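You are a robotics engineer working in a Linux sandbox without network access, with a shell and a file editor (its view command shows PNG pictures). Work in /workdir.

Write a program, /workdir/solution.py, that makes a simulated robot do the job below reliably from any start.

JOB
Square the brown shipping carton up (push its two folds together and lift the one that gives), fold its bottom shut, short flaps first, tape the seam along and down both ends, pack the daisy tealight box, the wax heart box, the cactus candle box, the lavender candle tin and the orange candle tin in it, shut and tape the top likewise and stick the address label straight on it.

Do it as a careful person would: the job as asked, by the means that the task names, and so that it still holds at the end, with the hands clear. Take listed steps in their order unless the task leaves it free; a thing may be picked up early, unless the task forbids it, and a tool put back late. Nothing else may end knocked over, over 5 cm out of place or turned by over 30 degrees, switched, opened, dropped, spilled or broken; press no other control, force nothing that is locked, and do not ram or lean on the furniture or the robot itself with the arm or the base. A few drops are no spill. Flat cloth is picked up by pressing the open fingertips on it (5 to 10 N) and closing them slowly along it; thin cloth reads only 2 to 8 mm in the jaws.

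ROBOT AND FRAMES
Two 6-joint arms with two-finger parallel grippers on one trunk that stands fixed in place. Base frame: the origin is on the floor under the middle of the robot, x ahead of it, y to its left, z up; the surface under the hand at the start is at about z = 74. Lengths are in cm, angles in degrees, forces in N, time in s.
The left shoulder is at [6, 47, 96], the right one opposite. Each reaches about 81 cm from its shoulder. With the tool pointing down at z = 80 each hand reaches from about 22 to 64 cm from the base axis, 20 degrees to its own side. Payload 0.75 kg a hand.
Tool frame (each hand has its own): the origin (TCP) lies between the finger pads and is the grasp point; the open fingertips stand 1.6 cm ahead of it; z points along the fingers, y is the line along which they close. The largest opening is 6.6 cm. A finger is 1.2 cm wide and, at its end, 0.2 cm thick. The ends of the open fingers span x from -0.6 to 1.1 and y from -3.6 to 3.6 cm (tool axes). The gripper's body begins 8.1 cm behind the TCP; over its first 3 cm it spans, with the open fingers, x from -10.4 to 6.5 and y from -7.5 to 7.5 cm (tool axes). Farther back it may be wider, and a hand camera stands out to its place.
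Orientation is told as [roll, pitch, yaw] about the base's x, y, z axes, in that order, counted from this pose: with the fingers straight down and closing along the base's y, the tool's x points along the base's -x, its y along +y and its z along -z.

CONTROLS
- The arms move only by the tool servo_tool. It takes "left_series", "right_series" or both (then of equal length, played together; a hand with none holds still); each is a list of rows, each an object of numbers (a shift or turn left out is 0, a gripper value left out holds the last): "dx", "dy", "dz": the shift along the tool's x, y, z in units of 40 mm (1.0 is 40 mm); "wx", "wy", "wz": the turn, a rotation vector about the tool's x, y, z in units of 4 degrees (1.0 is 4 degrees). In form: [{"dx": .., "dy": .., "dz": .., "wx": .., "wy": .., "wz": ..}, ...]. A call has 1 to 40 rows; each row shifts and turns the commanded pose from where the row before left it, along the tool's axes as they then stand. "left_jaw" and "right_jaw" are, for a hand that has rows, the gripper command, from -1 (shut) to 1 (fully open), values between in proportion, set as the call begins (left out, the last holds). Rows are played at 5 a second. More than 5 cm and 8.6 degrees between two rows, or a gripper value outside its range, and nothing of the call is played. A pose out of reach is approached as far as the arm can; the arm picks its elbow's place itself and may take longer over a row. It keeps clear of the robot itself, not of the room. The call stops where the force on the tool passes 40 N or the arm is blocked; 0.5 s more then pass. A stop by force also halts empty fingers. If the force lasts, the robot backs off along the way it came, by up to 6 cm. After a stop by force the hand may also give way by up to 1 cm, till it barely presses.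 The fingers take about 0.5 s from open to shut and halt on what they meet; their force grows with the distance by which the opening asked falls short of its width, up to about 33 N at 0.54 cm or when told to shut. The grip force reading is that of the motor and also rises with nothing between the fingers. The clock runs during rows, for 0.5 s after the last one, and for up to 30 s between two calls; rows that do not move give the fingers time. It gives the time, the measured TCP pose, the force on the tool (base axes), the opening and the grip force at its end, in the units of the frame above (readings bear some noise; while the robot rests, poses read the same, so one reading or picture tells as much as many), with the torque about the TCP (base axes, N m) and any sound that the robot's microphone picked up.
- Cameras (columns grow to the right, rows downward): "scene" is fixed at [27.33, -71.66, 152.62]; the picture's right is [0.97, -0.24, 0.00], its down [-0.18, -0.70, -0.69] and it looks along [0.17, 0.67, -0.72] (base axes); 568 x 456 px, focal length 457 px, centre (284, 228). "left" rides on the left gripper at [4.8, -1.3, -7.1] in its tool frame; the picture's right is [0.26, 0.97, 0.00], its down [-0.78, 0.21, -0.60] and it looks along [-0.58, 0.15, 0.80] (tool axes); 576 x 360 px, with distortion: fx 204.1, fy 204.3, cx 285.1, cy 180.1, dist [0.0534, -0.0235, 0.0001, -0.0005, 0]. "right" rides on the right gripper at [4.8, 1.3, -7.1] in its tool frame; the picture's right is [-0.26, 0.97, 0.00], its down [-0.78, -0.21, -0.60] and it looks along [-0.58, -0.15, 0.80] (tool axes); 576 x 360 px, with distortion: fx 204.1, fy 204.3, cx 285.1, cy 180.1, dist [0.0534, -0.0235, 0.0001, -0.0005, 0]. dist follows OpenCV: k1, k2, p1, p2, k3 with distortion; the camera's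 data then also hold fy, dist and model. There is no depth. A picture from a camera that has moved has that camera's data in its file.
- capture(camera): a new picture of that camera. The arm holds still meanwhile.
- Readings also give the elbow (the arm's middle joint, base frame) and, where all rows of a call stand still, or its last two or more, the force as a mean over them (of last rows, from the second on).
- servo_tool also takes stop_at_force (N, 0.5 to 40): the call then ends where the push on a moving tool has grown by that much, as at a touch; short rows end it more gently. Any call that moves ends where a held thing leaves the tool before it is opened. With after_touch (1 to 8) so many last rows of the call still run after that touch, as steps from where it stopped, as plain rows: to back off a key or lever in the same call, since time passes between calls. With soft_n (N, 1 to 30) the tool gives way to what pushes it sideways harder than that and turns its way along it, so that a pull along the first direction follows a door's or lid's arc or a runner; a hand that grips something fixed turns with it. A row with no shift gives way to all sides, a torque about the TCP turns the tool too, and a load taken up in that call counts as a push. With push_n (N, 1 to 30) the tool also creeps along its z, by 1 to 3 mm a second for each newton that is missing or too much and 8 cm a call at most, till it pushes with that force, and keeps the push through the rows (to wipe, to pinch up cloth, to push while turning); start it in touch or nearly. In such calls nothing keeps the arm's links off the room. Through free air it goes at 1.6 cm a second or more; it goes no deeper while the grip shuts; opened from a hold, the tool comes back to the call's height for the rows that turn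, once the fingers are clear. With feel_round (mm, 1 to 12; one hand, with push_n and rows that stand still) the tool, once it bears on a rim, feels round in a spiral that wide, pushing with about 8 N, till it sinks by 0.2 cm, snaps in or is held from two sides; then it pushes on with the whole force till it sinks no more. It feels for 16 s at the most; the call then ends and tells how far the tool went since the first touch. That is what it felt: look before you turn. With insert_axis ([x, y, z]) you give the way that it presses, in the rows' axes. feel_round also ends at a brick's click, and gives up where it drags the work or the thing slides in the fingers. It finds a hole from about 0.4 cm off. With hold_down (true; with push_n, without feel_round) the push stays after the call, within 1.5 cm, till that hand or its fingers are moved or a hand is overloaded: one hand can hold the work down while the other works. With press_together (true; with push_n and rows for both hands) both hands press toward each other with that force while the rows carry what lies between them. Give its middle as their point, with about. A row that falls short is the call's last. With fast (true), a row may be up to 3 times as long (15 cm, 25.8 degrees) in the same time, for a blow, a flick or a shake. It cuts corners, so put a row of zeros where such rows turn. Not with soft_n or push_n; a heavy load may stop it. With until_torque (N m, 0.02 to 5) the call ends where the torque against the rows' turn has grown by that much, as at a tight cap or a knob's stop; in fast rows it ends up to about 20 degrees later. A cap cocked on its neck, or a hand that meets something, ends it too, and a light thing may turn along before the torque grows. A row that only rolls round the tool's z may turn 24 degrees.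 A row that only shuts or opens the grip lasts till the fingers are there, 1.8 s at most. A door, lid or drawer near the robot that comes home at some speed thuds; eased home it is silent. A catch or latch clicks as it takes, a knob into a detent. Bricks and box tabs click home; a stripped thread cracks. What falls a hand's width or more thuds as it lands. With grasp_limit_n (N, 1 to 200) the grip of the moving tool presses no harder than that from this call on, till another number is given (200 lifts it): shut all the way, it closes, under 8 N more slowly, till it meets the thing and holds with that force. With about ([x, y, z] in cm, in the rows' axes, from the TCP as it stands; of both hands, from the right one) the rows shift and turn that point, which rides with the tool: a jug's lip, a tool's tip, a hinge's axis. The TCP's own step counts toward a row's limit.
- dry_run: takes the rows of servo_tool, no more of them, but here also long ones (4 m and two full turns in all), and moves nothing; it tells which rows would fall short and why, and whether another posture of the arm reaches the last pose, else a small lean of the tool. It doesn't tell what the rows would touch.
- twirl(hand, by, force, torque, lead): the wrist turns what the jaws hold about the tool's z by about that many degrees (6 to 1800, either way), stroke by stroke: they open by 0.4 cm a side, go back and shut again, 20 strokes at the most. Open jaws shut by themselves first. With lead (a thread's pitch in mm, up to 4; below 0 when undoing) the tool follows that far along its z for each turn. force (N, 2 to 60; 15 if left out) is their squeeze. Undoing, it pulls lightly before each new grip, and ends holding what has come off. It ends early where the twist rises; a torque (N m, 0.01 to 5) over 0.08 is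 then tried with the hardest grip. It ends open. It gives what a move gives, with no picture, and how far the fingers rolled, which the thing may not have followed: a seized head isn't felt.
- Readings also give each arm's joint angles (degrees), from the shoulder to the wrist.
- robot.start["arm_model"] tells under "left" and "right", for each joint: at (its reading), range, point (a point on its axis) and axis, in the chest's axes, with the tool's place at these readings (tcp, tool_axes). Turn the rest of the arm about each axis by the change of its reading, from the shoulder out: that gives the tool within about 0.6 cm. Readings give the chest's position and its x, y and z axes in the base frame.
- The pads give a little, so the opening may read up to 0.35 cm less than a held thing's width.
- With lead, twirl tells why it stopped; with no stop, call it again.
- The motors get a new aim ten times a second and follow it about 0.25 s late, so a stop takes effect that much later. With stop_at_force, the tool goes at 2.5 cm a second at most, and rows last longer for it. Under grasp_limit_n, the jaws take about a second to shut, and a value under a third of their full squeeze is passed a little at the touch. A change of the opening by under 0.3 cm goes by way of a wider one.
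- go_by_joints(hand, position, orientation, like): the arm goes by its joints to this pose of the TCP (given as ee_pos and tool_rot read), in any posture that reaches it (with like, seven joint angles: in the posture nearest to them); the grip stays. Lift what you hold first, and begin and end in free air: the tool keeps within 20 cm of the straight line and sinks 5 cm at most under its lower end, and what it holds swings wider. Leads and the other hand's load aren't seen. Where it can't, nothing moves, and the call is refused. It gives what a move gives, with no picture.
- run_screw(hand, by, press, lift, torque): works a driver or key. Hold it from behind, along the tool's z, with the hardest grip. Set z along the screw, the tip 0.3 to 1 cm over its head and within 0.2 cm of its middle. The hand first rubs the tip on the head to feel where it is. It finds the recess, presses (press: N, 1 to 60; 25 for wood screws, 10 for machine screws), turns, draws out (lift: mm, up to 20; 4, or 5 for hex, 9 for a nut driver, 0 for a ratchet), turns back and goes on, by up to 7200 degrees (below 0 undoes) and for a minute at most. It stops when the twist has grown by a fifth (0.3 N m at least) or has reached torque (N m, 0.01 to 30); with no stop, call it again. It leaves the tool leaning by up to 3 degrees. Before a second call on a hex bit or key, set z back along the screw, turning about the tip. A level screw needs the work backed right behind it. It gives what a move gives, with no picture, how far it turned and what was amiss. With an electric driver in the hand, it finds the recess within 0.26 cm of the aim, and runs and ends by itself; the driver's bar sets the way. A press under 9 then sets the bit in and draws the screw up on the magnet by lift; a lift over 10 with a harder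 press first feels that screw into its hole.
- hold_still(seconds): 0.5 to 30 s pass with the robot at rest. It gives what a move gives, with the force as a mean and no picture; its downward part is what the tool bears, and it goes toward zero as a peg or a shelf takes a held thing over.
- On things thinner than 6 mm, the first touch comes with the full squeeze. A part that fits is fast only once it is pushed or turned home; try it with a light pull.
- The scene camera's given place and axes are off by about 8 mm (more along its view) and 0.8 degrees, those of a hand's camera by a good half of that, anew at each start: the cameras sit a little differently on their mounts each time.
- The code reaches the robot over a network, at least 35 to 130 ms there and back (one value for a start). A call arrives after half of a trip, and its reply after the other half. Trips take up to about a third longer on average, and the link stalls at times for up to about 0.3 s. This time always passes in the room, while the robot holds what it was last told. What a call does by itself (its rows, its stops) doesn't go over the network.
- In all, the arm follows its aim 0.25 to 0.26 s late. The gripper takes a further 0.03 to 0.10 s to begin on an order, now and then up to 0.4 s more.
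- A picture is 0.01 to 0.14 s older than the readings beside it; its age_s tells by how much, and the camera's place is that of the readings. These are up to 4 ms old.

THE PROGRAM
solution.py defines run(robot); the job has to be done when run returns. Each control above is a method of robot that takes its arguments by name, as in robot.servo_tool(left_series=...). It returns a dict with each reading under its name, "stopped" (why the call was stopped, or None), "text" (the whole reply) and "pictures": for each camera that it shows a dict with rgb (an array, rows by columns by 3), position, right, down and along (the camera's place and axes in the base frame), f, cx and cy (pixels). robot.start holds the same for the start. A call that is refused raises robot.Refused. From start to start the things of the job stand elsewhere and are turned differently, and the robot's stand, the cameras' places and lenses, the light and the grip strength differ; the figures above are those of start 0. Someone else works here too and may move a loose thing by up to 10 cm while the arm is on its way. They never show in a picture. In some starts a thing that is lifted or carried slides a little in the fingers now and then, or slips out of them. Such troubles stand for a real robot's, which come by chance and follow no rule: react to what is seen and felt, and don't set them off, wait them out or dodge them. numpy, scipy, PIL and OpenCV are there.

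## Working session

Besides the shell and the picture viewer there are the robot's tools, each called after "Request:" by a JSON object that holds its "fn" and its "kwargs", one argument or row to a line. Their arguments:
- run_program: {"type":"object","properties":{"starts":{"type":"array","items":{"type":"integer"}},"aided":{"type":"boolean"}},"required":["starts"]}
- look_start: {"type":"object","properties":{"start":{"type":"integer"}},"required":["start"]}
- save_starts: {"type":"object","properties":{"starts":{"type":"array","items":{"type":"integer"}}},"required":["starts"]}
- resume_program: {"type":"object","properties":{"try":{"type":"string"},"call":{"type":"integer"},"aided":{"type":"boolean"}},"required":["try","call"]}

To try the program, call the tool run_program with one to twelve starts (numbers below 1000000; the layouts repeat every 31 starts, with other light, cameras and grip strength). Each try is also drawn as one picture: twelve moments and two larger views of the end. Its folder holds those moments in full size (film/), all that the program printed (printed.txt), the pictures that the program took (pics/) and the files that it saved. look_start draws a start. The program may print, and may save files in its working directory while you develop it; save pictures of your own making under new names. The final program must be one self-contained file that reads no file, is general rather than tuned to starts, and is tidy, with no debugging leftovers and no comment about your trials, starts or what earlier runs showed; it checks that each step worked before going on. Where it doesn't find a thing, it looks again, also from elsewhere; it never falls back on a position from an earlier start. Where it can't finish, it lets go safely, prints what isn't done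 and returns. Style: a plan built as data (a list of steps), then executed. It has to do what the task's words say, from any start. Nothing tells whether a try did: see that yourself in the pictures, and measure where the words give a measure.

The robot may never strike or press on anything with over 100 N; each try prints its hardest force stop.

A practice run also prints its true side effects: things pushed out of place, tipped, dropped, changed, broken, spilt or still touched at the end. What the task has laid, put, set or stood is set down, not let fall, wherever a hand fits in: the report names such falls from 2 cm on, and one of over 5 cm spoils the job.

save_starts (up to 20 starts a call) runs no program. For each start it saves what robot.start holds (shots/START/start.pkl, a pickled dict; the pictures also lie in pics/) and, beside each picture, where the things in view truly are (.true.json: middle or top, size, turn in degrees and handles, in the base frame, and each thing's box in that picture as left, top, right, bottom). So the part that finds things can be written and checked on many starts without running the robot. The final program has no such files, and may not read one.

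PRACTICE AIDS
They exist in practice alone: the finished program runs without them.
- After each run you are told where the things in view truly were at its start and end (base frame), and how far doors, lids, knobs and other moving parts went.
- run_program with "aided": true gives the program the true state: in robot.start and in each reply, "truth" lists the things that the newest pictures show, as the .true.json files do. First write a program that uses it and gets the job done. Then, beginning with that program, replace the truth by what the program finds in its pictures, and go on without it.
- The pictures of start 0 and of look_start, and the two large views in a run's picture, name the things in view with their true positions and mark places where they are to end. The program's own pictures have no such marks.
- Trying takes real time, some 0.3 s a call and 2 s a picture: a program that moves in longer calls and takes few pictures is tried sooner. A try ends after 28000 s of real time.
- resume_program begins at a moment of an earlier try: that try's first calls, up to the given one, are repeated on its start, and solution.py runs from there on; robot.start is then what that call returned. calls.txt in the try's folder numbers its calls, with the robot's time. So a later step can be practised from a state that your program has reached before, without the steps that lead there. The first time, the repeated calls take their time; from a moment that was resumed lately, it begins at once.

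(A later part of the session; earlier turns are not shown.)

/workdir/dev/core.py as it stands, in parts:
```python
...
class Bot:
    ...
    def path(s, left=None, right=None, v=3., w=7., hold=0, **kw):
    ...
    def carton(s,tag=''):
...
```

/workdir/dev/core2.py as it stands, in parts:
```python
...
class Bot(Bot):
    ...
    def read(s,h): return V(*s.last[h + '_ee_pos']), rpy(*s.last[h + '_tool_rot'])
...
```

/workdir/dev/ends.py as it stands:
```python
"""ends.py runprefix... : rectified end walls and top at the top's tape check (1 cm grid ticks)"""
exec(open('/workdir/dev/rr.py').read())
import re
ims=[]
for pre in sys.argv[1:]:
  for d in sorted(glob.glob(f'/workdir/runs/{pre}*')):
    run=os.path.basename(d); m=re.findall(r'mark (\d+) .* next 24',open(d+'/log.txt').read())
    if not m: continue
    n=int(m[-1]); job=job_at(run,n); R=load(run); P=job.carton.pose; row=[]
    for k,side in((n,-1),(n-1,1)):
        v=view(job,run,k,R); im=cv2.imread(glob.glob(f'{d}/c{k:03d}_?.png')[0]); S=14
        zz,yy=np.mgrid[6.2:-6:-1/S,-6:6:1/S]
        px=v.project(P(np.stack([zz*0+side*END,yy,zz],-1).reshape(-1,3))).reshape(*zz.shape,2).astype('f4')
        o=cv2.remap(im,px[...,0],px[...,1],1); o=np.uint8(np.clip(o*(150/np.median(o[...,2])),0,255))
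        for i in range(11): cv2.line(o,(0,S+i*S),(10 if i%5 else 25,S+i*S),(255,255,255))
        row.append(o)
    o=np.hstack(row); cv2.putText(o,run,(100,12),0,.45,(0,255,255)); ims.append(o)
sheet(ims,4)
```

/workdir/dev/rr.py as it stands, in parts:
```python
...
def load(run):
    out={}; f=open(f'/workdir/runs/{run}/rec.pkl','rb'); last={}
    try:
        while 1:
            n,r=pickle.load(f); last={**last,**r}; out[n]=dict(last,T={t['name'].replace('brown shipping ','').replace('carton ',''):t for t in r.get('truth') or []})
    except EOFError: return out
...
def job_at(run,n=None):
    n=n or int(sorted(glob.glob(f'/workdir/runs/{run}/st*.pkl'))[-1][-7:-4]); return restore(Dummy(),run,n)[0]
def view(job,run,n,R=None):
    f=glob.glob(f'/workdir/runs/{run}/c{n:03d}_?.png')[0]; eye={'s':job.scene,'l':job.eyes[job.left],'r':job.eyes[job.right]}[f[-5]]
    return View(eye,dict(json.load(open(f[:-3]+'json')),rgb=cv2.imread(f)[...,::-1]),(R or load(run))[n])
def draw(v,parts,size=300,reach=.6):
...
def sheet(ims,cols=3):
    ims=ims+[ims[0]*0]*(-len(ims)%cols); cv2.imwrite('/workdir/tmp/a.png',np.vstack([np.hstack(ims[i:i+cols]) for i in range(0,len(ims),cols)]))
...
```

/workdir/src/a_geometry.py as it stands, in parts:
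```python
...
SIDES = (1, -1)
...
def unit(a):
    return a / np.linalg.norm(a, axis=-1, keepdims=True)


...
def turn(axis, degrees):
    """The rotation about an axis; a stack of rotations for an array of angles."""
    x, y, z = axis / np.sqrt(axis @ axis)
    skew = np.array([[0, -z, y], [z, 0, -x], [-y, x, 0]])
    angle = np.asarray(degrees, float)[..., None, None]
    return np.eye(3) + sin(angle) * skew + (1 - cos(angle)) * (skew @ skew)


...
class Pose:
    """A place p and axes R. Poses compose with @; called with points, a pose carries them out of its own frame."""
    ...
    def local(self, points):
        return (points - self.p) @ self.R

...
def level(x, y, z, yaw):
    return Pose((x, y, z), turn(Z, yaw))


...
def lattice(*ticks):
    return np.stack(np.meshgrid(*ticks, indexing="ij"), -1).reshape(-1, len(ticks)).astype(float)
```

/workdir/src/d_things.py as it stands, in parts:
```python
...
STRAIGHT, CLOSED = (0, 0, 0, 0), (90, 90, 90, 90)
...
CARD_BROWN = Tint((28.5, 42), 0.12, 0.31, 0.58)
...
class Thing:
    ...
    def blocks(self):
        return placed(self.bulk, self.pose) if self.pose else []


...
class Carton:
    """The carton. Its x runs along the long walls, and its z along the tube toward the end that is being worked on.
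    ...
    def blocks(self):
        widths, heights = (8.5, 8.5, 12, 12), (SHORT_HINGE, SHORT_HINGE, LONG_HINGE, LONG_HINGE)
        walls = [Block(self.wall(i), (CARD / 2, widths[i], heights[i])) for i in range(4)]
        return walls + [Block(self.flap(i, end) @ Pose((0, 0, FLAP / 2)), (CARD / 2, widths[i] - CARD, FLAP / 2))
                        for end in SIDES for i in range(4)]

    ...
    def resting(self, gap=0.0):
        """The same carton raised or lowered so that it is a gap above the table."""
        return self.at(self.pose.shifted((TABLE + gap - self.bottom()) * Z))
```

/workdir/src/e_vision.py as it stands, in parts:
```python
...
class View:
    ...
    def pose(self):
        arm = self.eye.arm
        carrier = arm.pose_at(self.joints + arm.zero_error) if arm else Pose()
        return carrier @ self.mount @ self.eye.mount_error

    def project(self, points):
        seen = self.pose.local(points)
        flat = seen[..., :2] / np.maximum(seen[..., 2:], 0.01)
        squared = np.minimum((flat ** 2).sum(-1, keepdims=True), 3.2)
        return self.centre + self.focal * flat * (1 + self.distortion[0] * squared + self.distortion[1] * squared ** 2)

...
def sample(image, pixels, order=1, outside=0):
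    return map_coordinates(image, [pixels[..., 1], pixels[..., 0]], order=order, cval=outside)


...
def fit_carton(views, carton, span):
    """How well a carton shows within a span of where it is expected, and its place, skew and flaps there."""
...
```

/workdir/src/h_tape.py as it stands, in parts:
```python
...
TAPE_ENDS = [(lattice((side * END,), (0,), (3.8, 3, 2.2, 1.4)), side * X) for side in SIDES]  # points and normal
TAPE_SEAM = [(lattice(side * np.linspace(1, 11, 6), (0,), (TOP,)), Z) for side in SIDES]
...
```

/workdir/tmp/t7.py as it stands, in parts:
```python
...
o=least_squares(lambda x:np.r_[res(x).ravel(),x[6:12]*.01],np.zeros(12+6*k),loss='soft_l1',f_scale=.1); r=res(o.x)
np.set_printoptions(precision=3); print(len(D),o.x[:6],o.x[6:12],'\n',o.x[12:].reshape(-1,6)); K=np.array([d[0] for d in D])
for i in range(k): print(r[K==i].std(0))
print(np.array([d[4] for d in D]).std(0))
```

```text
truly, at the start (base frame, cm): brown shipping carton middle [49.8, -3.5, 74.2], turned -90.0 degrees; daisy tealight box middle [45.3, 27.0, 75.2], turned -87.0 degrees; brown shipping carton inside top [45.3, -3.5, 82.8], turned -90.0 degrees; wax heart box middle [37.3, 30.6, 75.3], turned -7.0 degrees; cactus candle box middle [32.7, 14.9, 76.0], turned -177.0 degrees; lavender candle tin middle [47.9, 13.5, 75.9], turned 88.0 degrees; orange candle tin middle [59.6, 30.8, 75.9], turned 119.0 degrees; address label middle [60.8, 18.0, 81.5], turned -90.0 degrees; brown shipping carton front bottom flap middle [40.4, -3.5, 74.2], turned to 0.0 degrees (shut 90.0, open 0.0); brown shipping carton left bottom flap middle [40.8, 0.0, 74.9], turned to 0.0 degrees (shut 90.0, open 0.0); brown shipping carton back bottom flap middle [40.4, -20.5, 75.2], turned to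 0.0 degrees (shut 90.0, open 0.0); brown shipping carton right bottom flap middle [40.8, -24.0, 74.5], turned to -0.0 degrees (shut 90.0, open 0.0); brown shipping carton left wall middle [49.8, 0.0, 74.9], turned to 2.0 degrees (shut 90.0, open 0.0); label feeder middle [63.4, 18.0, 77.7], turned -90.0 degrees; brown shipping carton back wall middle [49.8, -20.5, 75.2], turned to 178.0 degrees (shut 90.0, open 0.0); brown shipping carton left top flap middle [58.8, 0.0, 74.9], turned to 0.0 degrees (shut 90.0, open 0.0)
truly, at the end (base frame, cm): brown shipping carton middle [47.2, -11.3, 79.2], turned -49.0 degrees; address label middle [36.5, -18.5, 84.5], turned -138.0 degrees; brown shipping carton back top flap middle [37.4, -19.9, 84.3], turned to 90.2 degrees (shut 90.0, open 0.0); brown shipping carton left top flap middle [35.6, -11.0, 83.9], turned to 90.0 degrees (shut 90.0, open 0.0); brown shipping carton back wall middle [34.2, -22.7, 79.2], turned to 90.4 degrees (shut 90.0, open 0.0); brown shipping carton right top flap middle [45.8, -22.9, 83.9], turned to 90.0 degrees (shut 90.0, open 0.0); brown shipping carton front top flap middle [44.0, -14.1, 84.3], turned to 90.2 degrees (shut 90.0, open 0.0); brown shipping carton left wall middle [32.7, -7.8, 79.2], turned to 89.6 degrees (shut 90.0, open 0.0); brown shipping carton right wall middle [48.7, -26.2, 79.2], turned to 89.6 degrees (shut 90.0, open 0.0)
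truly, parts that move: brown shipping carton front bottom flap turns from 90 (shut) to 0 (open) degrees: 0 at the start, 0 to 90.5 on the way, 90 at the end; brown shipping carton left bottom flap turns from 90 (shut) to 0 (open) degrees: 0 at the start, 0 to 151.6 on the way, 89.7 at the end; brown shipping carton back bottom flap turns from 90 (shut) to 0 (open) degrees: 0 at the start, 0 to 90.4 on the way, 90 at the end; brown shipping carton right bottom flap turns from 90 (shut) to 0 (open) degrees: -0 at the start, -0 to 153.2 on the way, 89.8 at the end; brown shipping carton left wall turns from 90 (shut) to 0 (open) degrees: 2 at the start, 2 to 135 on the way, 89.6 at the end; brown shipping carton back wall turns from 90 (shut) to 0 (open) degrees: 178 at the start, 45 to 178 on the way, 90.4 at the end; brown shipping carton left top flap turns from 90 (shut) to 0 (open) degrees: 0 at the start, 0 to 141.7 on the way, 90 at the end; brown shipping carton front top flap turns from 90 (shut) to 0 (open) degrees: 0 at the start, -82.4 to 90.3 on the way, 90.2 at the end

start 166: the program ran to its end; ended at 1402 s after 708 calls; force stops 0; side effects: none; picture: runs/101_start166/film.png
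truly, at the start (base frame, cm): brown shipping carton middle [41.7, -11.5, 74.2], turned -84.0 degrees; daisy tealight box middle [42.2, 21.9, 75.2], turned -75.0 degrees; brown shipping carton inside top [37.3, -12.0, 82.8], turned -84.0 degrees; wax heart box middle [33.7, 25.1, 75.3], turned -82.0 degrees; cactus candle box middle [31.8, 11.5, 76.0], turned -38.0 degrees; lavender candle tin middle [46.2, 9.4, 75.9], turned -85.0 degrees; orange candle tin middle [59.5, 24.9, 75.9], turned 122.0 degrees; address label middle [57.1, 12.1, 81.5], turned -80.0 degrees; brown shipping carton left bottom flap middle [32.4, -8.9, 74.9], turned to 0.0 degrees (shut 90.0, open 0.0); brown shipping carton front bottom flap middle [32.4, -12.4, 74.2], turned to 0.0 degrees (shut 90.0, open 0.0); brown shipping carton left wall middle [41.4, -8.0, 74.9], turned to 2.0 degrees (shut 90.0, open 0.0); brown shipping carton back bottom flap middle [34.0, -29.3, 75.2], turned to 0.0 degrees (shut 90.0, open 0.0); brown shipping carton left top flap middle [50.3, -7.2, 74.9], turned to 0.0 degrees (shut 90.0, open 0.0); brown shipping carton back wall middle [43.4, -28.4, 75.2], turned to 178.0 degrees (shut 90.0, open 0.0); brown shipping carton front top flap middle [51.1, -10.6, 74.2], turned to 0.0 degrees (shut 90.0, open 0.0); brown shipping carton right bottom flap middle [34.7, -32.8, 74.5], turned to -0.0 degrees (shut 90.0, open 0.0)
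truly, at the end (base frame, cm): brown shipping carton middle [46.0, -11.8, 79.2], turned -49.0 degrees; address label middle [35.0, -18.7, 84.5], turned -138.0 degrees; brown shipping carton back top flap middle [36.1, -20.3, 84.3], turned to 90.3 degrees (shut 90.0, open 0.0); brown shipping carton left top flap middle [34.2, -11.6, 83.9], turned to 90.0 degrees (shut 90.0, open 0.0); brown shipping carton back wall middle [32.9, -23.2, 79.2], turned to 90.0 degrees (shut 90.0, open 0.0); brown shipping carton front top flap middle [42.7, -14.6, 84.3], turned to 90.2 degrees (shut 90.0, open 0.0); brown shipping carton left wall middle [31.4, -8.3, 79.2], turned to 90.0 degrees (shut 90.0, open 0.0); brown shipping carton right top flap middle [44.6, -23.4, 83.9], turned to 90.0 degrees (shut 90.0, open 0.0); brown shipping carton right wall middle [47.4, -26.7, 79.2], turned to 90.0 degrees (shut 90.0, open 0.0)
truly, parts that move: brown shipping carton left bottom flap turns from 90 (shut) to 0 (open) degrees: 0 at the start, 0 to 151.6 on the way, 89.8 at the end; brown shipping carton front bottom flap turns from 90 (shut) to 0 (open) degrees: 0 at the start, 0 to 90.6 on the way, 90 at the end; brown shipping carton left wall turns from 90 (shut) to 0 (open) degrees: 2 at the start, 2 to 135 on the way, 90 at the end; brown shipping carton back bottom flap turns from 90 (shut) to 0 (open) degrees: 0 at the start, 0 to 90.6 on the way, 90 at the end; brown shipping carton left top flap turns from 90 (shut) to 0 (open) degrees: 0 at the start, 0 to 141.5 on the way, 90 at the end; brown shipping carton back wall turns from 90 (shut) to 0 (open) degrees: 178 at the start, 45 to 178 on the way, 90 at the end; brown shipping carton front top flap turns from 90 (shut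) to 0 (open) degrees: 0 at the start, -82.7 to 90.3 on the way, 90.2 at the end; brown shipping carton right bottom flap turns from 90 (shut) to 0 (open) degrees: -0 at the start, -0 to 154.3 on the way, 89.8 at the end

start 167: the program ran to its end; ended at 1315 s after 660 calls; force stops 0; side effects: none; picture: runs/101_start167/film.png
truly, at the start (base frame, cm): daisy tealight box middle [43.0, 14.9, 75.2], turned -172.0 degrees; brown shipping carton inside top [40.4, -8.4, 82.8], turned -105.0 degrees; wax heart box middle [32.3, 22.8, 75.3], turned -4.0 degrees; cactus candle box middle [32.9, 12.4, 76.0], turned -24.0 degrees; lavender candle tin middle [59.4, 24.7, 75.9], turned 23.0 degrees; orange candle tin middle [49.1, 26.1, 75.9], turned 106.0 degrees; address label middle [57.3, 11.5, 81.5], turned -84.0 degrees; brown shipping carton left bottom flap middle [37.0, -3.8, 74.9], turned to 0.0 degrees (shut 90.0, open 0.0); brown shipping carton front bottom flap middle [35.7, -7.1, 74.2], turned to 0.0 degrees (shut 90.0, open 0.0); brown shipping carton back bottom flap middle [31.2, -23.5, 75.2], turned to 0.0 degrees (shut 90.0, open 0.0); brown shipping carton left wall middle [45.7, -6.2, 74.9], turned to 2.0 degrees (shut 90.0, open 0.0); brown shipping carton back wall middle [40.3, -25.9, 75.2], turned to 178.0 degrees (shut 90.0, open 0.0); brown shipping carton left top flap middle [54.3, -8.5, 74.9], turned to 0.0 degrees (shut 90.0, open 0.0); brown shipping carton front top flap middle [53.8, -12.0, 74.2], turned to 0.0 degrees (shut 90.0, open 0.0); brown shipping carton back top flap middle [49.3, -28.4, 75.2], turned to 0.0 degrees (shut 90.0, open 0.0)
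truly, at the end (base frame, cm): brown shipping carton middle [46.9, -10.8, 79.2], turned -49.0 degrees; address label middle [35.7, -18.0, 84.5], turned -139.0 degrees; brown shipping carton back top flap middle [37.0, -19.4, 84.3], turned to 90.3 degrees (shut 90.0, open 0.0); brown shipping carton left top flap middle [35.2, -10.6, 83.9], turned to 90.0 degrees (shut 90.0, open 0.0); brown shipping carton back wall middle [33.8, -22.3, 79.2], turned to 90.3 degrees (shut 90.0, open 0.0); brown shipping carton right top flap middle [45.5, -22.5, 83.9], turned to 90.0 degrees (shut 90.0, open 0.0); brown shipping carton front top flap middle [43.6, -13.7, 84.3], turned to 90.2 degrees (shut 90.0, open 0.0); brown shipping carton left wall middle [32.3, -7.4, 79.2], turned to 89.7 degrees (shut 90.0, open 0.0); brown shipping carton right wall middle [48.3, -25.8, 79.2], turned to 89.7 degrees (shut 90.0, open 0.0)
truly, parts that move: brown shipping carton left bottom flap turns from 90 (shut) to 0 (open) degrees: 0 at the start, 0 to 146.6 on the way, 89.7 at the end; brown shipping carton front bottom flap turns from 90 (shut) to 0 (open) degrees: 0 at the start, 0 to 90.4 on the way, 90 at the end; brown shipping carton back bottom flap turns from 90 (shut) to 0 (open) degrees: 0 at the start, 0 to 90.4 on the way, 90 at the end; brown shipping carton left wall turns from 90 (shut) to 0 (open) degrees: 2 at the start, 2 to 135 on the way, 89.7 at the end; brown shipping carton back wall turns from 90 (shut) to 0 (open) degrees: 178 at the start, 45 to 178 on the way, 90.3 at the end; brown shipping carton left top flap turns from 90 (shut) to 0 (open) degrees: 0 at the start, 0 to 141.5 on the way, 90 at the end; brown shipping carton front top flap turns from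 90 (shut) to 0 (open) degrees: 0 at the start, -84.7 to 90.3 on the way, 90.2 at the end; brown shipping carton back top flap turns from 90 (shut) to 0 (open) degrees: 0 at the start, -90.6 to 90.3 on the way, 90.3 at the end

start 168: the program ran to its end; ended at 1351 s after 684 calls; force stops 0; side effects: none; picture: runs/101_start168/film.png
truly, at the start (base frame, cm): brown shipping carton middle [49.4, -13.3, 74.2], turned -97.0 degrees; daisy tealight box middle [48.8, 23.9, 75.2], turned 166.0 degrees; brown shipping carton inside top [45.0, -12.7, 82.8], turned -97.0 degrees; wax heart box middle [30.3, 23.1, 75.3], turned -76.0 degrees; cactus candle box middle [40.4, 5.3, 76.0], turned 30.0 degrees; lavender candle tin middle [41.5, 14.6, 75.9], turned -127.0 degrees; orange candle tin middle [61.2, 24.4, 75.9], turned -178.0 degrees; address label middle [55.6, 11.6, 81.5], turned -120.0 degrees; label feeder middle [57.8, 10.3, 77.7], turned -120.0 degrees; brown shipping carton left bottom flap middle [41.0, -8.7, 74.9], turned to 0.0 degrees (shut 90.0, open 0.0); brown shipping carton front bottom flap middle [40.1, -12.1, 74.2], turned to 0.0 degrees (shut 90.0, open 0.0); brown shipping carton back bottom flap middle [37.9, -29.0, 75.2], turned to 0.0 degrees (shut 90.0, open 0.0); brown shipping carton left wall middle [49.9, -9.8, 74.9], turned to 2.0 degrees (shut 90.0, open 0.0); brown shipping carton back wall middle [47.2, -30.2, 75.2], turned to 178.0 degrees (shut 90.0, open 0.0)
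truly, at the end (base frame, cm): brown shipping carton middle [47.0, -11.1, 79.2], turned -49.0 degrees; address label middle [36.3, -18.0, 84.5], turned -139.0 degrees; brown shipping carton right top flap middle [45.6, -22.7, 83.9], turned to 90.0 degrees (shut 90.0, open 0.0); brown shipping carton back top flap middle [37.2, -19.6, 84.3], turned to 90.2 degrees (shut 90.0, open 0.0); red tape gun middle [54.1, -51.7, 76.9], turned 12.0 degrees; brown shipping carton right wall middle [48.4, -26.0, 79.2], turned to 89.8 degrees (shut 90.0, open 0.0); brown shipping carton back wall middle [33.9, -22.5, 79.2], turned to 90.2 degrees (shut 90.0, open 0.0); brown shipping carton front top flap middle [43.7, -13.9, 84.3], turned to 90.2 degrees (shut 90.0, open 0.0)
truly, parts that move: brown shipping carton left bottom flap turns from 90 (shut) to 0 (open) degrees: 0 at the start, 0 to 150.5 on the way, 89.8 at the end; brown shipping carton front bottom flap turns from 90 (shut) to 0 (open) degrees: 0 at the start, 0 to 90.7 on the way, 90 at the end; brown shipping carton back bottom flap turns from 90 (shut) to 0 (open) degrees: 0 at the start, 0 to 90.5 on the way, 90 at the end; brown shipping carton left wall turns from 90 (shut) to 0 (open) degrees: 2 at the start, 2 to 135 on the way, 89.8 at the end; brown shipping carton back wall turns from 90 (shut) to 0 (open) degrees: 178 at the start, 45 to 178 on the way, 90.2 at the end; brown shipping carton back top flap turns from 90 (shut) to 0 (open) degrees: 0 at the start, -91.1 to 90.3 on the way, 90.2 at the end; brown shipping carton left top flap turns from 90 (shut) to 0 (open) degrees: 0 at the start, 0 to 141.6 on the way, 90 at the end; brown shipping carton front top flap turns from 90 (shut) to 0 (open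) degrees: 0 at the start, -88.9 to 90.3 on the way, 90.2 at the end

start 169: the program ran to its end; ended at 1314 s after 657 calls; force stops 0; side effects: none; picture: runs/101_start169/film.png
truly, at the start (base frame, cm): brown shipping carton middle [49.8, -13.5, 74.2], turned -90.0 degrees; daisy tealight box middle [45.5, 15.8, 75.2], turned -99.0 degrees; brown shipping carton inside top [45.3, -13.5, 82.8], turned -90.0 degrees; wax heart box middle [35.3, 12.9, 75.3], turned -177.0 degrees; cactus candle box middle [36.2, 2.5, 76.0], turned 97.0 degrees; lavender candle tin middle [46.1, 6.7, 75.9], turned 81.0 degrees; orange candle tin middle [55.8, 20.7, 75.9], turned 57.0 degrees; address label middle [60.8, 8.0, 81.5], turned -90.0 degrees; brown shipping carton back bottom flap middle [40.4, -30.5, 75.2], turned to 0.0 degrees (shut 90.0, open 0.0); brown shipping carton front bottom flap middle [40.4, -13.5, 74.2], turned to 0.0 degrees (shut 90.0, open 0.0); brown shipping carton left bottom flap middle [40.8, -10.0, 74.9], turned to 0.0 degrees (shut 90.0, open 0.0); brown shipping carton back wall middle [49.8, -30.5, 75.2], turned to 178.0 degrees (shut 90.0, open 0.0); brown shipping carton left wall middle [49.8, -10.0, 74.9], turned to 2.0 degrees (shut 90.0, open 0.0); brown shipping carton back top flap middle [59.2, -30.5, 75.2], turned to 0.0 degrees (shut 90.0, open 0.0); brown shipping carton front top flap middle [59.2, -13.5, 74.2], turned to 0.0 degrees (shut 90.0, open 0.0); brown shipping carton left top flap middle [58.8, -10.0, 74.9], turned to 0.0 degrees (shut 90.0, open 0.0)
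truly, at the end (base frame, cm): brown shipping carton middle [47.0, -11.0, 79.2], turned -49.0 degrees; address label middle [36.5, -18.1, 84.5], turned -140.0 degrees; brown shipping carton right top flap middle [45.6, -22.7, 83.9], turned to 90.0 degrees (shut 90.0, open 0.0); brown shipping carton back top flap middle [37.2, -19.6, 84.3], turned to 90.3 degrees (shut 90.0, open 0.0); red tape gun middle [51.1, -55.7, 76.9], turned 11.0 degrees; brown shipping carton right wall middle [48.4, -26.0, 79.2], turned to 89.6 degrees (shut 90.0, open 0.0); brown shipping carton back wall middle [33.9, -22.4, 79.2], turned to 90.4 degrees (shut 90.0, open 0.0); brown shipping carton front top flap middle [43.8, -13.8, 84.3], turned to 90.2 degrees (shut 90.0, open 0.0); brown shipping carton left wall middle [32.5, -7.5, 79.2], turned to 89.6 degrees (shut 90.0, open 0.0); brown shipping carton left top flap middle [35.4, -10.8, 83.9], turned to 90.0 degrees (shut 90.0, open 0.0)
truly, parts that move: brown shipping carton back bottom flap turns from 90 (shut) to 0 (open) degrees: 0 at the start, 0 to 90.4 on the way, 90 at the end; brown shipping carton front bottom flap turns from 90 (shut) to 0 (open) degrees: 0 at the start, 0 to 90.4 on the way, 90 at the end; brown shipping carton left bottom flap turns from 90 (shut) to 0 (open) degrees: 0 at the start, -0.1 to 147.6 on the way, 89.7 at the end; brown shipping carton back wall turns from 90 (shut) to 0 (open) degrees: 178 at the start, 45 to 178 on the way, 90.4 at the end; brown shipping carton left wall turns from 90 (shut) to 0 (open) degrees: 2 at the start, 2 to 135 on the way, 89.6 at the end; brown shipping carton back top flap turns from 90 (shut) to 0 (open) degrees: 0 at the start, -88.7 to 90.3 on the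 way, 90.3 at the end; brown shipping carton front top flap turns from 90 (shut) to 0 (open) degrees: 0 at the start, -84 to 90.3 on the way, 90.2 at the end; brown shipping carton left top flap turns from 90 (shut) to 0 (open) degrees: 0 at the start, 0 to 141.4 on the way, 90 at the end

start 170: the program ran to its end; ended at 1384 s after 688 calls; force stops 0; side effects: none; picture: runs/101_start170/film.png
truly, at the start (base frame, cm): brown shipping carton middle [44.8, -8.5, 74.2], turned -90.0 degrees; daisy tealight box middle [40.3, 22.0, 75.2], turned -87.0 degrees; brown shipping carton inside top [40.3, -8.5, 82.8], turned -90.0 degrees; wax heart box middle [60.1, 25.5, 75.3], turned 102.0 degrees; cactus candle box middle [29.1, 11.9, 76.0], turned 106.0 degrees; lavender candle tin middle [46.3, 12.2, 75.9], turned 54.0 degrees; orange candle tin middle [48.9, 26.7, 75.9], turned 84.0 degrees; address label middle [55.8, 13.0, 81.5], turned -90.0 degrees; brown shipping carton left bottom flap middle [35.8, -5.0, 74.9], turned to 0.0 degrees (shut 90.0, open 0.0); brown shipping carton front bottom flap middle [35.4, -8.5, 74.2], turned to 0.0 degrees (shut 90.0, open 0.0); brown shipping carton left wall middle [44.8, -5.0, 74.9], turned to 2.0 degrees (shut 90.0, open 0.0); brown shipping carton back bottom flap middle [35.4, -25.5, 75.2], turned to 0.0 degrees (shut 90.0, open 0.0); brown shipping carton right bottom flap middle [35.8, -29.0, 74.5], turned to -0.0 degrees (shut 90.0, open 0.0); label feeder middle [58.4, 13.0, 77.7], turned -90.0 degrees; brown shipping carton back wall middle [44.8, -25.5, 75.2], turned to 178.0 degrees (shut 90.0, open 0.0); brown shipping carton left top flap middle [53.8, -5.0, 74.9], turned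 to 0.0 degrees (shut 90.0, open 0.0)
truly, at the end (base frame, cm): brown shipping carton middle [46.7, -11.7, 79.2], turned -49.0 degrees; address label middle [35.9, -18.5, 84.5], turned -139.0 degrees; brown shipping carton back top flap middle [36.9, -20.3, 84.3], turned to 90.3 degrees (shut 90.0, open 0.0); brown shipping carton left top flap middle [35.1, -11.4, 83.9], turned to 90.0 degrees (shut 90.0, open 0.0); brown shipping carton back wall middle [33.6, -23.1, 79.2], turned to 90.4 degrees (shut 90.0, open 0.0); brown shipping carton front top flap middle [43.5, -14.5, 84.3], turned to 90.2 degrees (shut 90.0, open 0.0); brown shipping carton left wall middle [32.2, -8.2, 79.2], turned to 89.6 degrees (shut 90.0, open 0.0); brown shipping carton right top flap middle [45.3, -23.4, 83.9], turned to 90.0 degrees (shut 90.0, open 0.0); brown shipping carton right wall middle [48.1, -26.6, 79.2], turned to 89.6 degrees (shut 90.0, open 0.0)
truly, parts that move: brown shipping carton left bottom flap turns from 90 (shut) to 0 (open) degrees: 0 at the start, 0 to 152.4 on the way, 89.7 at the end; brown shipping carton front bottom flap turns from 90 (shut) to 0 (open) degrees: 0 at the start, 0 to 90.4 on the way, 90 at the end; brown shipping carton left wall turns from 90 (shut) to 0 (open) degrees: 2 at the start, 2 to 135 on the way, 89.6 at the end; brown shipping carton back bottom flap turns from 90 (shut) to 0 (open) degrees: 0 at the start, 0 to 90.4 on the way, 90 at the end; brown shipping carton right bottom flap turns from 90 (shut) to 0 (open) degrees: -0 at the start, -0 to 154.6 on the way, 89.8 at the end; brown shipping carton back wall turns from 90 (shut) to 0 (open) degrees: 178 at the start, 45 to 178 on the way, 90.4 at the end; brown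 shipping carton left top flap turns from 90 (shut) to 0 (open) degrees: 0 at the start, 0 to 141.4 on the way, 90 at the end; brown shipping carton right wall turns from 90 (shut) to 0 (open) degrees: 2 at the start, 2 to 135 on the way, 89.6 at the end
```

```bash
cd /workdir; dev/tr 101 2>&1 | grep -v "^wall" | cut -c1-210; grep -h -E "(in \S+|truly) orange" runs/101_*/log.txt | sed 's/in tool [^]]*\]//' | cut -c1-75 | paste - - ; python3 dev/ends.py 101 >/dev/null
```

```text
#### runs/101_start154
  [271 t=581.8 step 13:] #280 !!TROUBLE the daisy tealight box has been moved pack/hand_over/shift_good/pick_up/confirm d=[-0 -0.3 -0] dyaw=0 tilt 90 lW 88 B:90,?,?,? T:0,0,-45,-50
FINISHED
#### runs/101_start158
FINISHED
#### runs/101_start162
  [221 t=468.4 step 11:] #255 !!TROUBLE the carton is not to be seen in the shape that it should have turn_upright/see_which_way_up/survey_carton d=[-0.3 -0.6 -0.7] dyaw=-2 tilt 90 lW 88 rW 88 B:?,?,?,90 T:0,0,
FINISHED
#### runs/101_start163
  [579 t=1156.2 step 21:]  TEXT 621 ['heard: snap, rip']
FINISHED
#### runs/101_start164
FINISHED
#### runs/101_start165
  [629 t=1303.5 step 25:]  TEXT 646 ["left hand out of reach, approached as far as the arm can: row 1 (row 1: the arm can't take that pose from this posture; short by 0.0 cm and 3.0 degrees)"]
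FINISHED
#### runs/101_start166
  [48 t=117.6 step 2:] #56 !!TROUBLE the cactus candle box has been moved make_room/shift_good/pick_up/confirm d=[-0.2 0.6 0] dyaw=0 tilt 0 lW 2 B:0,0,0,0 T:0,?,0,?
FINISHED
#### runs/101_start167
  [546 t=1098.0 step 21:]  TEXT 584 ['heard: rip, snap, rip']
  [546 t=1098.0 step 21:]  TEXT 586 ['heard: snap, rip']
FINISHED
#### runs/101_start168
FINISHED
#### runs/101_start169
FINISHED
#### runs/101_start170
  [412 t=839.6 step 16:] #436 !!TROUBLE a move ended early: stopped in row 6 (right hand): the held thing left the tool; the commanded pose is now the measured one pack/pick_up/move/stroke/play d=[-0.4 0.3 -0] 
  [577 t=1151.3 step 21:]  TEXT 617 ['heard: snap, rip, snap, rip']
FINISHED
#### runs/101_start176
FINISHED
#492 in 0 orange r 0  in carton [ 1.8  0.2 -2.4] yaw 32 tilt 5 w 5.19 lag [	#500 truly orange r 0  in carton [ 1.7  0.1 -2.7] yaw 32 tilt 5 w 6.59 lag 
#497 in 0 orange r 0  in carton [ 2.3  0.6 -2.1] yaw -59 tilt 7 w 5.22 lag 	#505 truly orange r 0  in carton [ 2.2  0.6 -2.7] yaw -61 tilt 6 w 6.6 lag 
#560 in 0 orange r 0  in carton [ 2.2  1.2 -2.4] yaw 72 tilt 7 w 5.26 lag [	#568 truly orange r 0  in carton [ 2.1  1.  -2.7] yaw 72 tilt 6 w 6.58 lag 
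#518 in 0 orange r 0  in carton [ 1.8  1.9 -2.4] yaw -24 tilt 5 w 5.16 lag 	#526 truly orange r 0  in carton [ 1.5  1.8 -2.7] yaw -26 tilt 6 w 6.62 lag
#500 in 0 orange r 0  in carton [ 2.2  1.5 -2.1] yaw 86 tilt 1 w 5.07 lag [	#508 truly orange r 0  in carton [ 2.   1.4 -2.7] yaw 88 tilt 6 w 6.56 lag 
#491 in 0 orange r 0  in carton [ 2.4  1.2 -2.1] yaw 27 tilt 7 w 5.22 lag [	#499 truly orange r 0  in carton [ 2.1  1.1 -2.7] yaw 27 tilt 6 w 6.62 lag 
#531 in 0 orange r 0  in carton [ 2.1  1.7 -2. ] yaw -59 tilt 7 w 5.01 lag 	#539 truly orange r 0  in carton [ 1.9  1.7 -2.7] yaw -58 tilt 5 w 6.6 lag 
#485 in 0 orange r 0  in carton [ 2.2  0.7 -2.2] yaw -73 tilt 6 w 5.08 lag 	#493 truly orange r 0  in carton [ 2.   0.6 -2.7] yaw -74 tilt 6 w 6.59 lag
#509 in 0 orange r 0  in carton [ 2.2  1.  -1.6] yaw 2 tilt 6 w 5.11 lag [-	#517 truly orange r 0  in carton [ 2.   0.9 -2.7] yaw 0 tilt 5 w 6.61 lag [
#489 in 0 orange r 0  in carton [ 2.6  1.  -2.3] yaw -3 tilt 5 w 5.24 lag [	#497 truly orange r 0  in carton [ 2.4  0.9 -2.7] yaw -4 tilt 6 w 6.55 lag 
#516 in 0 orange r 0  in carton [ 1.7  1.2 -2.2] yaw 84 tilt 7 w 5.23 lag [	#524 truly orange r 0  in carton [ 1.5  1.1 -2.7] yaw 83 tilt 6 w 6.6 lag [
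#536 in 0 orange r 0  in carton [ 2.1  1.1 -2.4] yaw 32 tilt 3 w 5.24 lag [	#544 truly orange r 0  in carton [ 2.   1.1 -2.7] yaw 32 tilt 6 w 6.58 lag 
```

View /workdir/tmp/a.png

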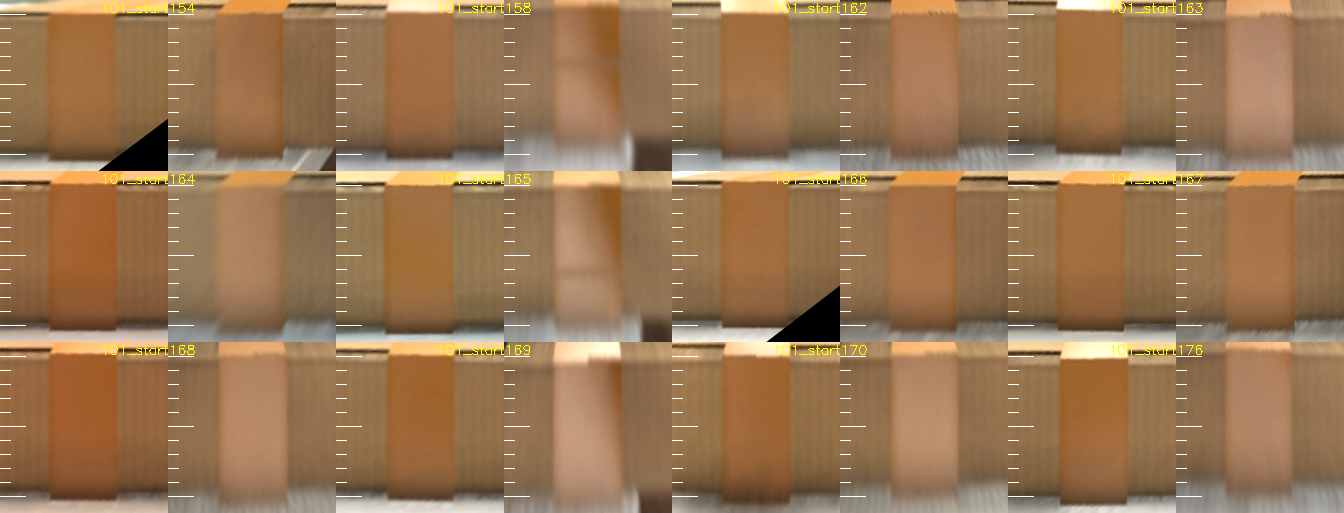

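```bash
cd /workdir && dev/sp 101_start162 221 290 | cut -c1-170 | head -48; grep -n "def see_which_way_up" -B2 -A62 src/g_carton.py | cut -d- -f2- | cut -c1-125;  ls runs/101_start162 | grep -E '^c2([3-6]).*png' | tr '\n' ' '
```

```text
== mark 221 t=468.4 cpu=26 next 11: turn the carton upright
 carton 0 [40.2 -17.4] 134 0 [90 90 90 87] 0.06 0.73
 carton 0 [40.2 -17.4] 134 0 [90 90 89 86] 0.06 0.73
 carton 0 [44 -15.2] 137 0 [90 90 90 87] 0.08 0.43
 carton 0 [40.1 -17.5] 135 0 [90 90 90 87] 0.06 0.67
 carton 0 [38.1 -20.6] 137 0 [90 90 90 87] 0.09 0.39
 taped [0.06 0.05 0.05 0.04]
 way up [np.float64(1.0), np.float64(0.0), np.float64(0.0), np.float64(0.0)]
 carry [40 -21] [(-1.6, 40), (-1.2, 40), (-1.9, 40), (-0.1, 35), (-0.7, 25), (-0.7, 35), (-0.6, 40), (-0.4, 40), (-0.7, 40), (-1.4, 35), (-1.2, 30), (
 carton 0 [40.2 -17.2] 133 0 [90 90 89 87] 0.08 0.68
 carton 15 [40.3 -17.1] 132 0 [90 90 89 87] 0.08 0.62
 carton 15 [44.1 -13.8] 131 0 [90 90 89 86] 0.12 0.48
#233 held d=[0.4 0.3 0] dyaw=-0 tilt 90 lW 88 rW 88 B:91,94,90,90 T:0,0,?,? lag [0 0 -0.2] [0.2 0 0.3]
#237 down d=[-0.2 -0.5 -0.3] dyaw=-2 tilt 90 lW 88 rW 88 B:90,90,90,90 T:0,0,?,? lag [-0.1 -0 -0.3] [-0.1 0 -0.1]
 carton 0 [40.9 -21] 103 0 [90 90 89 86] 0.05 0.52
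 carton 15 [40.9 -21] 103 0 [90 90 89 86] 0.05 0.52
 carton 15 [37.6 -21.8] 104 0 [90 90 89 86] 0.07 0.54
 carton 0 [40.7 -21.1] 101 0 [90 90 89 86] 0.07 0.54
 carton 15 [40.7 -21.2] 101 0 [90 90 89 86] 0.07 0.54
 carton 15 [37.3 -21.8] 103 0 [90 90 89 86] 0.06 0.46
 carton 0 [40.5 -21.4] 101 0 [90 90 89 86] 0.07 0.51
 carton 15 [40.5 -21.4] 100 0 [90 90 89 86] 0.07 0.51
 carton 15 [37.6 -21.8] 104 0 [90 90 89 86] 0.06 0.47
#255 !!TROUBLE the carton is not to be seen in the shape that it should have turn_upright/see_which_way_up/survey_carton d=[-0.3 -0.6 -0.7] dyaw=-2 ti
 carton 0 [40.7 -20.9] 104 0 [90 90 89 86] 0.07 0.6
 carton 15 [40.7 -20.9] 104 0 [90 90 89 86] 0.07 0.6
 carton 15 [37.3 -21.8] 103 0 [90 90 89 86] 0.05 0.51
 find tape g [37.9 -53.9] 18 [0.09 0.07 0.46] 0.94 1.0
 find label [59.6 13.3] 13 [0.04 0.03 0.4] 0.76 1.0
 find daisy [44.8 24.7] 151 [0.07 0.07 1.3] 0.6 1.0
 find wax he [60.4 26.9] 18 [0.07 0.06 1.06] 0.79 1.0
 find cactus [29.5 13.8] 57 [0.16 0.17 3.46] 0.39 0.96
 find cactus [30.3 13.3] 105 [0.07 0.09 1.65] 0.7 1.0
 find lavend [46.1 9.1] 0 [0.03 0.04 0] 0.9 1.0
 find orange [32 21.8] 0 [0.07 0.06 0] 0.77 1.0
 carton 0 [40.9 -21.1] 103 0 [90 90 89 86] 0.07 0.53
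 carton 15 [40.9 -21.1] 103 0 [90 90 89 86] 0.07 0.53
 carton 15 [37.4 -21.8] 104 0 [90 90 89 86] 0.07 0.56
 carton 0 [40.9 -21] 103 0 [90 90 89 86] 0.05 0.55
 carton 15 [40.9 -21] 103 0 [90 90 89 86] 0.05 0.55
 carton 15 [37.2 -21.8] 104 0 [90 90 89 86] 0.07 0.58
 carton 0 [40.9 -21] 103 0 [90 90 89 86] 0.05 0.55
 carton 0 [37.2 -21.8] 104 0 [90 90 89 86] 0.07 0.56
 carton 0 [40.9 -21] 103 0 [90 90 89 86] 0.05 0.82
 carton 0 [45.3 -19.9] 103 0 [90 90 89 86] 0.06 0.51
 taped [0.04 0.04 0.04 0.05]
 way up [np.float64(1.0), np.float64(0.0), np.float64(0.0), np.float64(0.0)]
 carton 0 [41.1 -21] 103 0 [-0 2 -1 3] 0.07 0.88


266:def see_which_way_up(job):
    """With its bottom shut, the carton has much the same outline on any side; the tape's ends tell how it lies."""
    for swerve in (0, 40, 40):
        views = job.survey_carton(swerve, outward=1.2)
        shapes = [fit_carton(views, job.carton.rolled(angle), 0)[1] for angle in (0, 90, 180, 270)]
        shown = [max(taped(views, shape.pose, *line).mean() for line in TAPE_ENDS) for shape in shapes]
        log('   way up', shown)
        if np.diff(sorted(shown))[-1] >= 0.5:
            job.carton = shapes[np.argmax(shown)]
            return
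    raise Trouble("the ends of the bottom's tape are not to be seen")


def turn_upright(job):
    for _ in range(5):
        if job.carton.lower == CLOSED:
            return bring_to(job, WORKING_PLACE)
        see_which_way_up(job)
        pose = job.carton.pose
        if roll := 90 * round(atan2(pose.R[2, 1], -pose.R[2, 2]) / 90):
            carry(job, place_for(job, *PACKING_PLACE), (roll,) if roll % 180 else (-180, 180), vec(0, 0, -1.5), 9.0)
        else:
            job.carton = Carton(pose @ Pose(R=turn(X, 180)), 0.0, STRAIGHT, CLOSED)
    raise Trouble("the carton does not turn with the hands")


class FlapPair:
    """Two opposite flaps, pushed by both hands at once so that the light carton stays where it is."""

    def __init__(self, job, hands, course, along=0.0, standoff=2.2, in_halves=False):
        """hands: for each arm, (flap, opening). course: the flaps' angles with the distances from the crease."""
        self.job, self.hands, self.along = job, hands, along
        self.angles, self.radii = np.array(course, float).T
        self.way = np.sign(self.angles[-1] - self.angles[0])
        self.keys = np.linspace(self.angles[0], self.angles[-1], 6)
        self.moments = [(self.keys[0], standoff), *((key, 0) for key in self.keys)]
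        self.poses = {}
        self.ease = []  # dev
        for arm in (job.left, job.right) if in_halves else (job.left, job.right, job.left):
            self.poses[arm] = self.plan(arm, None if in_halves else job.body.other(arm))
        log('   flaps', np.round(self.ease, 1), *([round(np.degrees(np.arcsin(p.R[:, 2] @ job.carton.pose.R[:, 0]))) for p in

    def plan(self, arm, other):
        """A hand's poses, first clear of its flap and then on it.

        Until the other hand's are known, it keeps to its own half. Hands that lean opposite ways would spin the carton.
        """
        job, (flap, opening) = self.job, self.hands[arm]
        wall = job.carton.wall(flap).R
        options = ATTITUDES if opening == SHUT else astride(wall[:, 1], Z, range(-90, 91, 5))
        stages = []
        for index, (angle, gap) in enumerate(self.moments):
            point, normal = self.spot(flap, angle, gap)
            cost = 40 * np.maximum(options[..., 2] @ normal + sin(24 if self.way > 0 else 8), 0)
            rival = Block(Pose(job.carton.pose(self.along, 0, 30), wall), (0, 22, 22))
            if other in self.poses:
                theirs = self.poses[other][index]
                rival = other.obstacle(other.solve(theirs.p, theirs.R)[0], self.hands[other][1])
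                cost += 4 * (self.way < 0) * ((options[..., 2] - theirs.R[:, 2]) @ wall[:, 1]) ** 2
            obstacles = [rival, *job.obstacles(job.carton), *self.carton_at(angle).blocks()]
            stages.append(Stage(touching(point, normal, options), options, obstacles, cost))
        attitudes, _ = choose_attitudes(arm, stages, opening)
        self.ease.append(_)  # dev
c230_l.png c231_r.png c233_s.png c237_s.png c242_s.png c243_l.png c244_r.png c247_s.png c248_l.png c249_r.png c252_s.png c253_l.png c254_r.png c255_s.png c258_s.png c259_l.png c260_r.png c262_s.png c263_r.png c265_s.png c267_l.png c269_l.png 
```

```bash
cd /workdir && cat > tmp/l6.py <<'E'
exec(open('/workdir/dev/rr.py').read())
run='101_start162'; R=load(run); job=job_at(run,221)
marks=sorted(int(f[-7:-4]) for f in glob.glob(f'/workdir/runs/{run}/st*.pkl')); nxt=[m for m in marks if m>221][0]
vs=[view(job,run,n,R) for n in (242,243,244)]
c=Carton(level(41,-21,80,103),0.0,STRAIGHT,CLOSED).resting()
m,c1=fit_carton(vs,c,0)
c2=Carton(level(41,-21,80,103)@Pose(R=turn(X,180)),0.0,(90,90,89,86),STRAIGHT,True).resting()
m,c2=fit_carton(vs,c2,0); print(c1.pose.p,c2.pose.p)
sheet([draw(v,[(c.blocks(),CARD_BROWN)],size=280) for c in (c1,c2) for v in vs])
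E
python3 tmp/l6.py
```

```text
   carton 0 [ 40.9 -21. ] 103 0 [-1.  1. -1.  3.] 0.06 0.82
   carton 0 [ 40.9 -21. ] 103 0 [90. 90. 89. 86.] 0.05 0.52
[ 40.92 -21.04  79.22] [ 40.94 -21.03  79.82]
```

View /workdir/tmp/a.png

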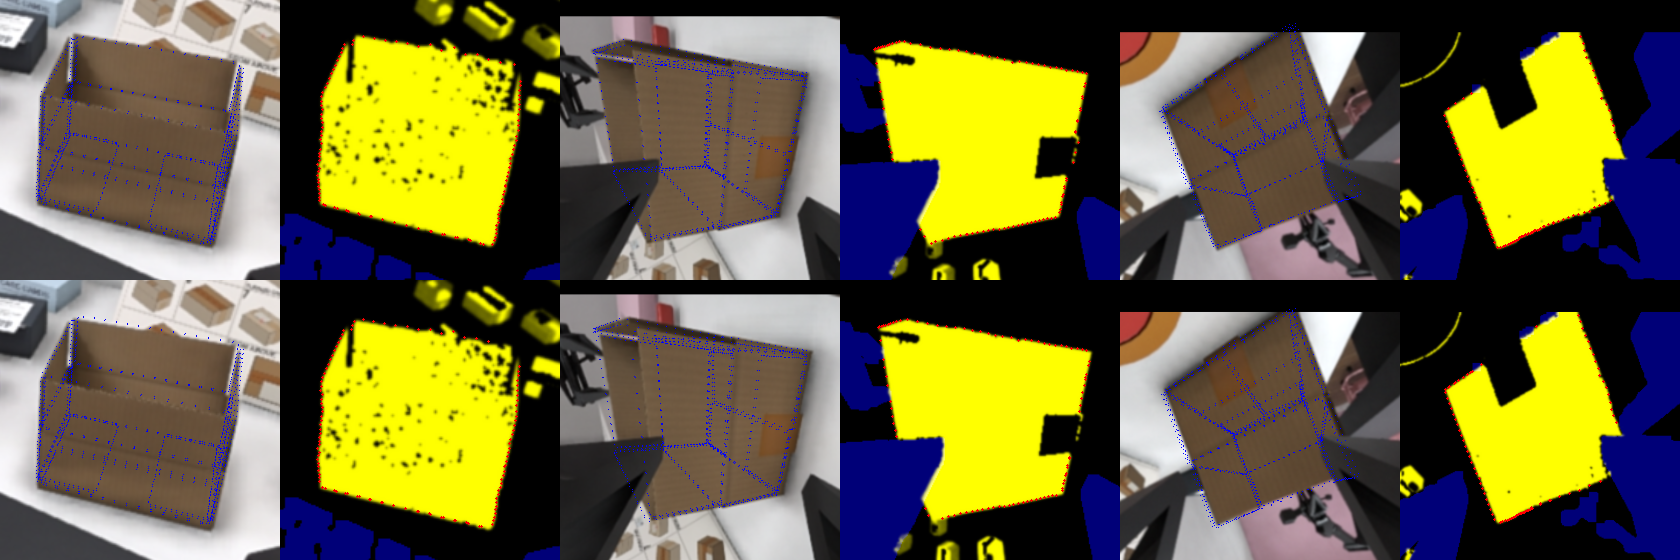

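```bash
cd /workdir && grep -H "  taped " runs/09[5-9]*/log.txt runs/10*/log.txt | sed 's/runs\///; s/\/log.txt: *taped//' | cut -c1-70 | paste - - | head -30; cat > tmp/l7.py <<'E'
exec(open('/workdir/dev/rr.py').read())
import re
log=lambda *a:None
def contrast(views, carton, points, normal, mode):
    strips = carton(points[:, None] + np.outer((-1.2, 0, 1.2, -5, -4, 4, 5), Y)); c = np.zeros(len(points))
    for view in views:
        if unit(carton.local(view.pose.p) - points.mean(0)) @ normal > 0.2:
            pixels = view.project(strips)
            colours = sample(view.saturation, pixels, 0) * np.exp(1j * np.radians(sample(view.hue, pixels, 0)*mode))
            apart = np.abs(colours[:, :3].mean(1, keepdims=True) - colours[:, 3:]).min(1)
            c = np.maximum(c, apart * ~sample(view.hidden, pixels, 0, 1).any(1))
    return c
A={1:[],2:[]}
for run in sorted(os.path.basename(p) for p in glob.glob('/workdir/runs/097_*')+glob.glob('/workdir/runs/10[01]_*')):
    L=open(f'/workdir/runs/{run}/log.txt').read(); R=load(run)
    for m in re.finditer(r'== mark (\d+) \S+ \S+ next (11|24):',L):
        n=int(m[1]); job=job_at(run,n)
        ks=[k for k in range(n-8,n+1) if glob.glob(f'/workdir/runs/{run}/c{k:03d}_?.png')]
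        vs=[view(job,run,k,R) for k in ks]; P=job.carton.pose
        for mode in A:
            pos=[np.sort(contrast(vs,P,*l,mode))[1] for l in TAPE_ENDS+TAPE_SEAM]
            neg=[np.sort(contrast(vs,P@Pose(R=turn(Z,90)),lattice((s*8.85,),(0,),(3.8,3,2.2,1.4)),s*X,mode))[-2] for s in SIDES]
            A[mode].append(pos+[max(neg)])
for mode,a in A.items():
    a=np.array(a); print(mode,len(a),'pos',np.sort(a[:,:4].min(1))[:8].round(3),'neg',np.sort(a[:,4])[-8:].round(3))
E
python3 - <<'E'
import numpy as np; np.set_printoptions(precision=3)
s=open('/workdir/tmp/l7.py').read().replace("for mode,a in A.items():","np.set_printoptions(precision=3)\nfor mode,a in A.items():"); exec(s)
E
```

```text
095_start109 [0.07 0.07 0.06 0.06]	095_start109 [0.   0.   0.32 0.32 0.32 0.33]
095_start109 [0.07 0.   0.01 0.  ]	095_start111 [0.09 0.08 0.06 0.06]
095_start111 [0.09 0.09 0.07 0.06]	095_start113 [0.32 0.   0.   0.07 0.08 0.05]
095_start113 [0.04 0.06 0.05 0.04]	095_start113 [0.02 0.04 0.   0.  ]
095_start113 [0.04 0.   0.01 0.  ]	095_start113 [0.32 0.   0.09 0.05 0.08 0.09]
095_start114 [0.06 0.   0.01 0.01]	095_start115 [0.04 0.05 0.05 0.07]
095_start115 [0.03 0.02 0.01 0.01]	095_start117 [0.03 0.01 0.01 0.  ]
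095_start118 [0.05 0.05 0.04 0.06]	095_start118 [0.01 0.05 0.02 0.  ]
096_start122 [0.06 0.07 0.07 0.08]	096_start122 [0.06 0.05 0.06 0.05]
096_start122 [0.03 0.01 0.   0.01]	096_start122 [0.27 0.   0.   0.32 0.3  0.26]
096_start122 [0.27 0.   0.32 0.32 0.3  0.29]	096_start123 [0.07 0.01 0.01 0.  ]
096_start123 [0.   0.   0.33 0.33 0.32 0.32]	096_start123 [0.   0.   0.1  0.06 0.05 0.08]
096_start124 [0.06 0.   0.   0.  ]	096_start125 [0.   0.33 0.33 0.33 0.32 0.33]
096_start125 [0.   0.   0.   0.05 0.04 0.06]	096_start126 [0.01 0.   0.09 0.  ]
096_start126 [0.32 0.   0.   0.33 0.32 0.32]	096_start126 [0.   0.   0.   0.   0.09 0.12]
096_start126 [0.32 0.   0.   0.33 0.32 0.32]	096_start126 [0.   0.   0.   0.06 0.08 0.16]
096_start126 [0.23 0.   0.   0.07 0.1  0.16]	096_start126 [0.31 0.   0.   0.33 0.33 0.33]
096_start126 [0.   0.   0.   0.   0.09 0.12]	096_start126 [0.31 0.   0.   0.33 0.33 0.32]
096_start126 [0.   0.   0.   0.   0.09 0.16]	096_start126 [0.   0.   0.   0.05 0.11 0.16]
096_start126 [0.32 0.   0.   0.33 0.32 0.32]	096_start126 [0.   0.   0.   0.   0.1  0.13]
096_start126 [0.32 0.   0.   0.33 0.32 0.32]	096_start126 [0.   0.   0.   0.06 0.09 0.15]
096_start126 [0.23 0.   0.   0.07 0.11 0.15]	096_start126 [0.32 0.   0.   0.33 0.33 0.32]
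096_start126 [0.   0.   0.   0.   0.09 0.13]	096_start126 [0.32 0.   0.   0.33 0.33 0.32]
096_start126 [0.   0.   0.   0.   0.09 0.16]	096_start126 [0.   0.   0.   0.06 0.1  0.15]
096_start150 [0.01 0.04 0.   0.  ]	097_start128 [0.04 0.04 0.05 0.06]
097_start129 [0.01 0.03 0.01 0.  ]	097_start129 [0.13 0.1  0.07 0.05]
097_start130 [0.08 0.   0.   0.01]	097_start131 [0.04 0.   0.01 0.01]
097_start131 [0.05 0.06 0.06 0.06]	097_start132 [0.04 0.   0.   0.01]
097_start132 [0.03 0.05 0.05 0.07]	097_start134 [0.1  0.06 0.04 0.04]
097_start135 [0.04 0.05 0.05 0.06]	097_start137 [0.06 0.01 0.   0.  ]
1 69 pos [0.04  0.044 0.044 0.045 0.045 0.045 0.046 0.052] neg [0.007 0.007 0.008 0.008 0.009 0.009 0.01  0.011]
2 69 pos [0.063 0.064 0.066 0.067 0.067 0.069 0.076 0.077] neg [0.01  0.011 0.011 0.011 0.011 0.012 0.013 0.015]
```

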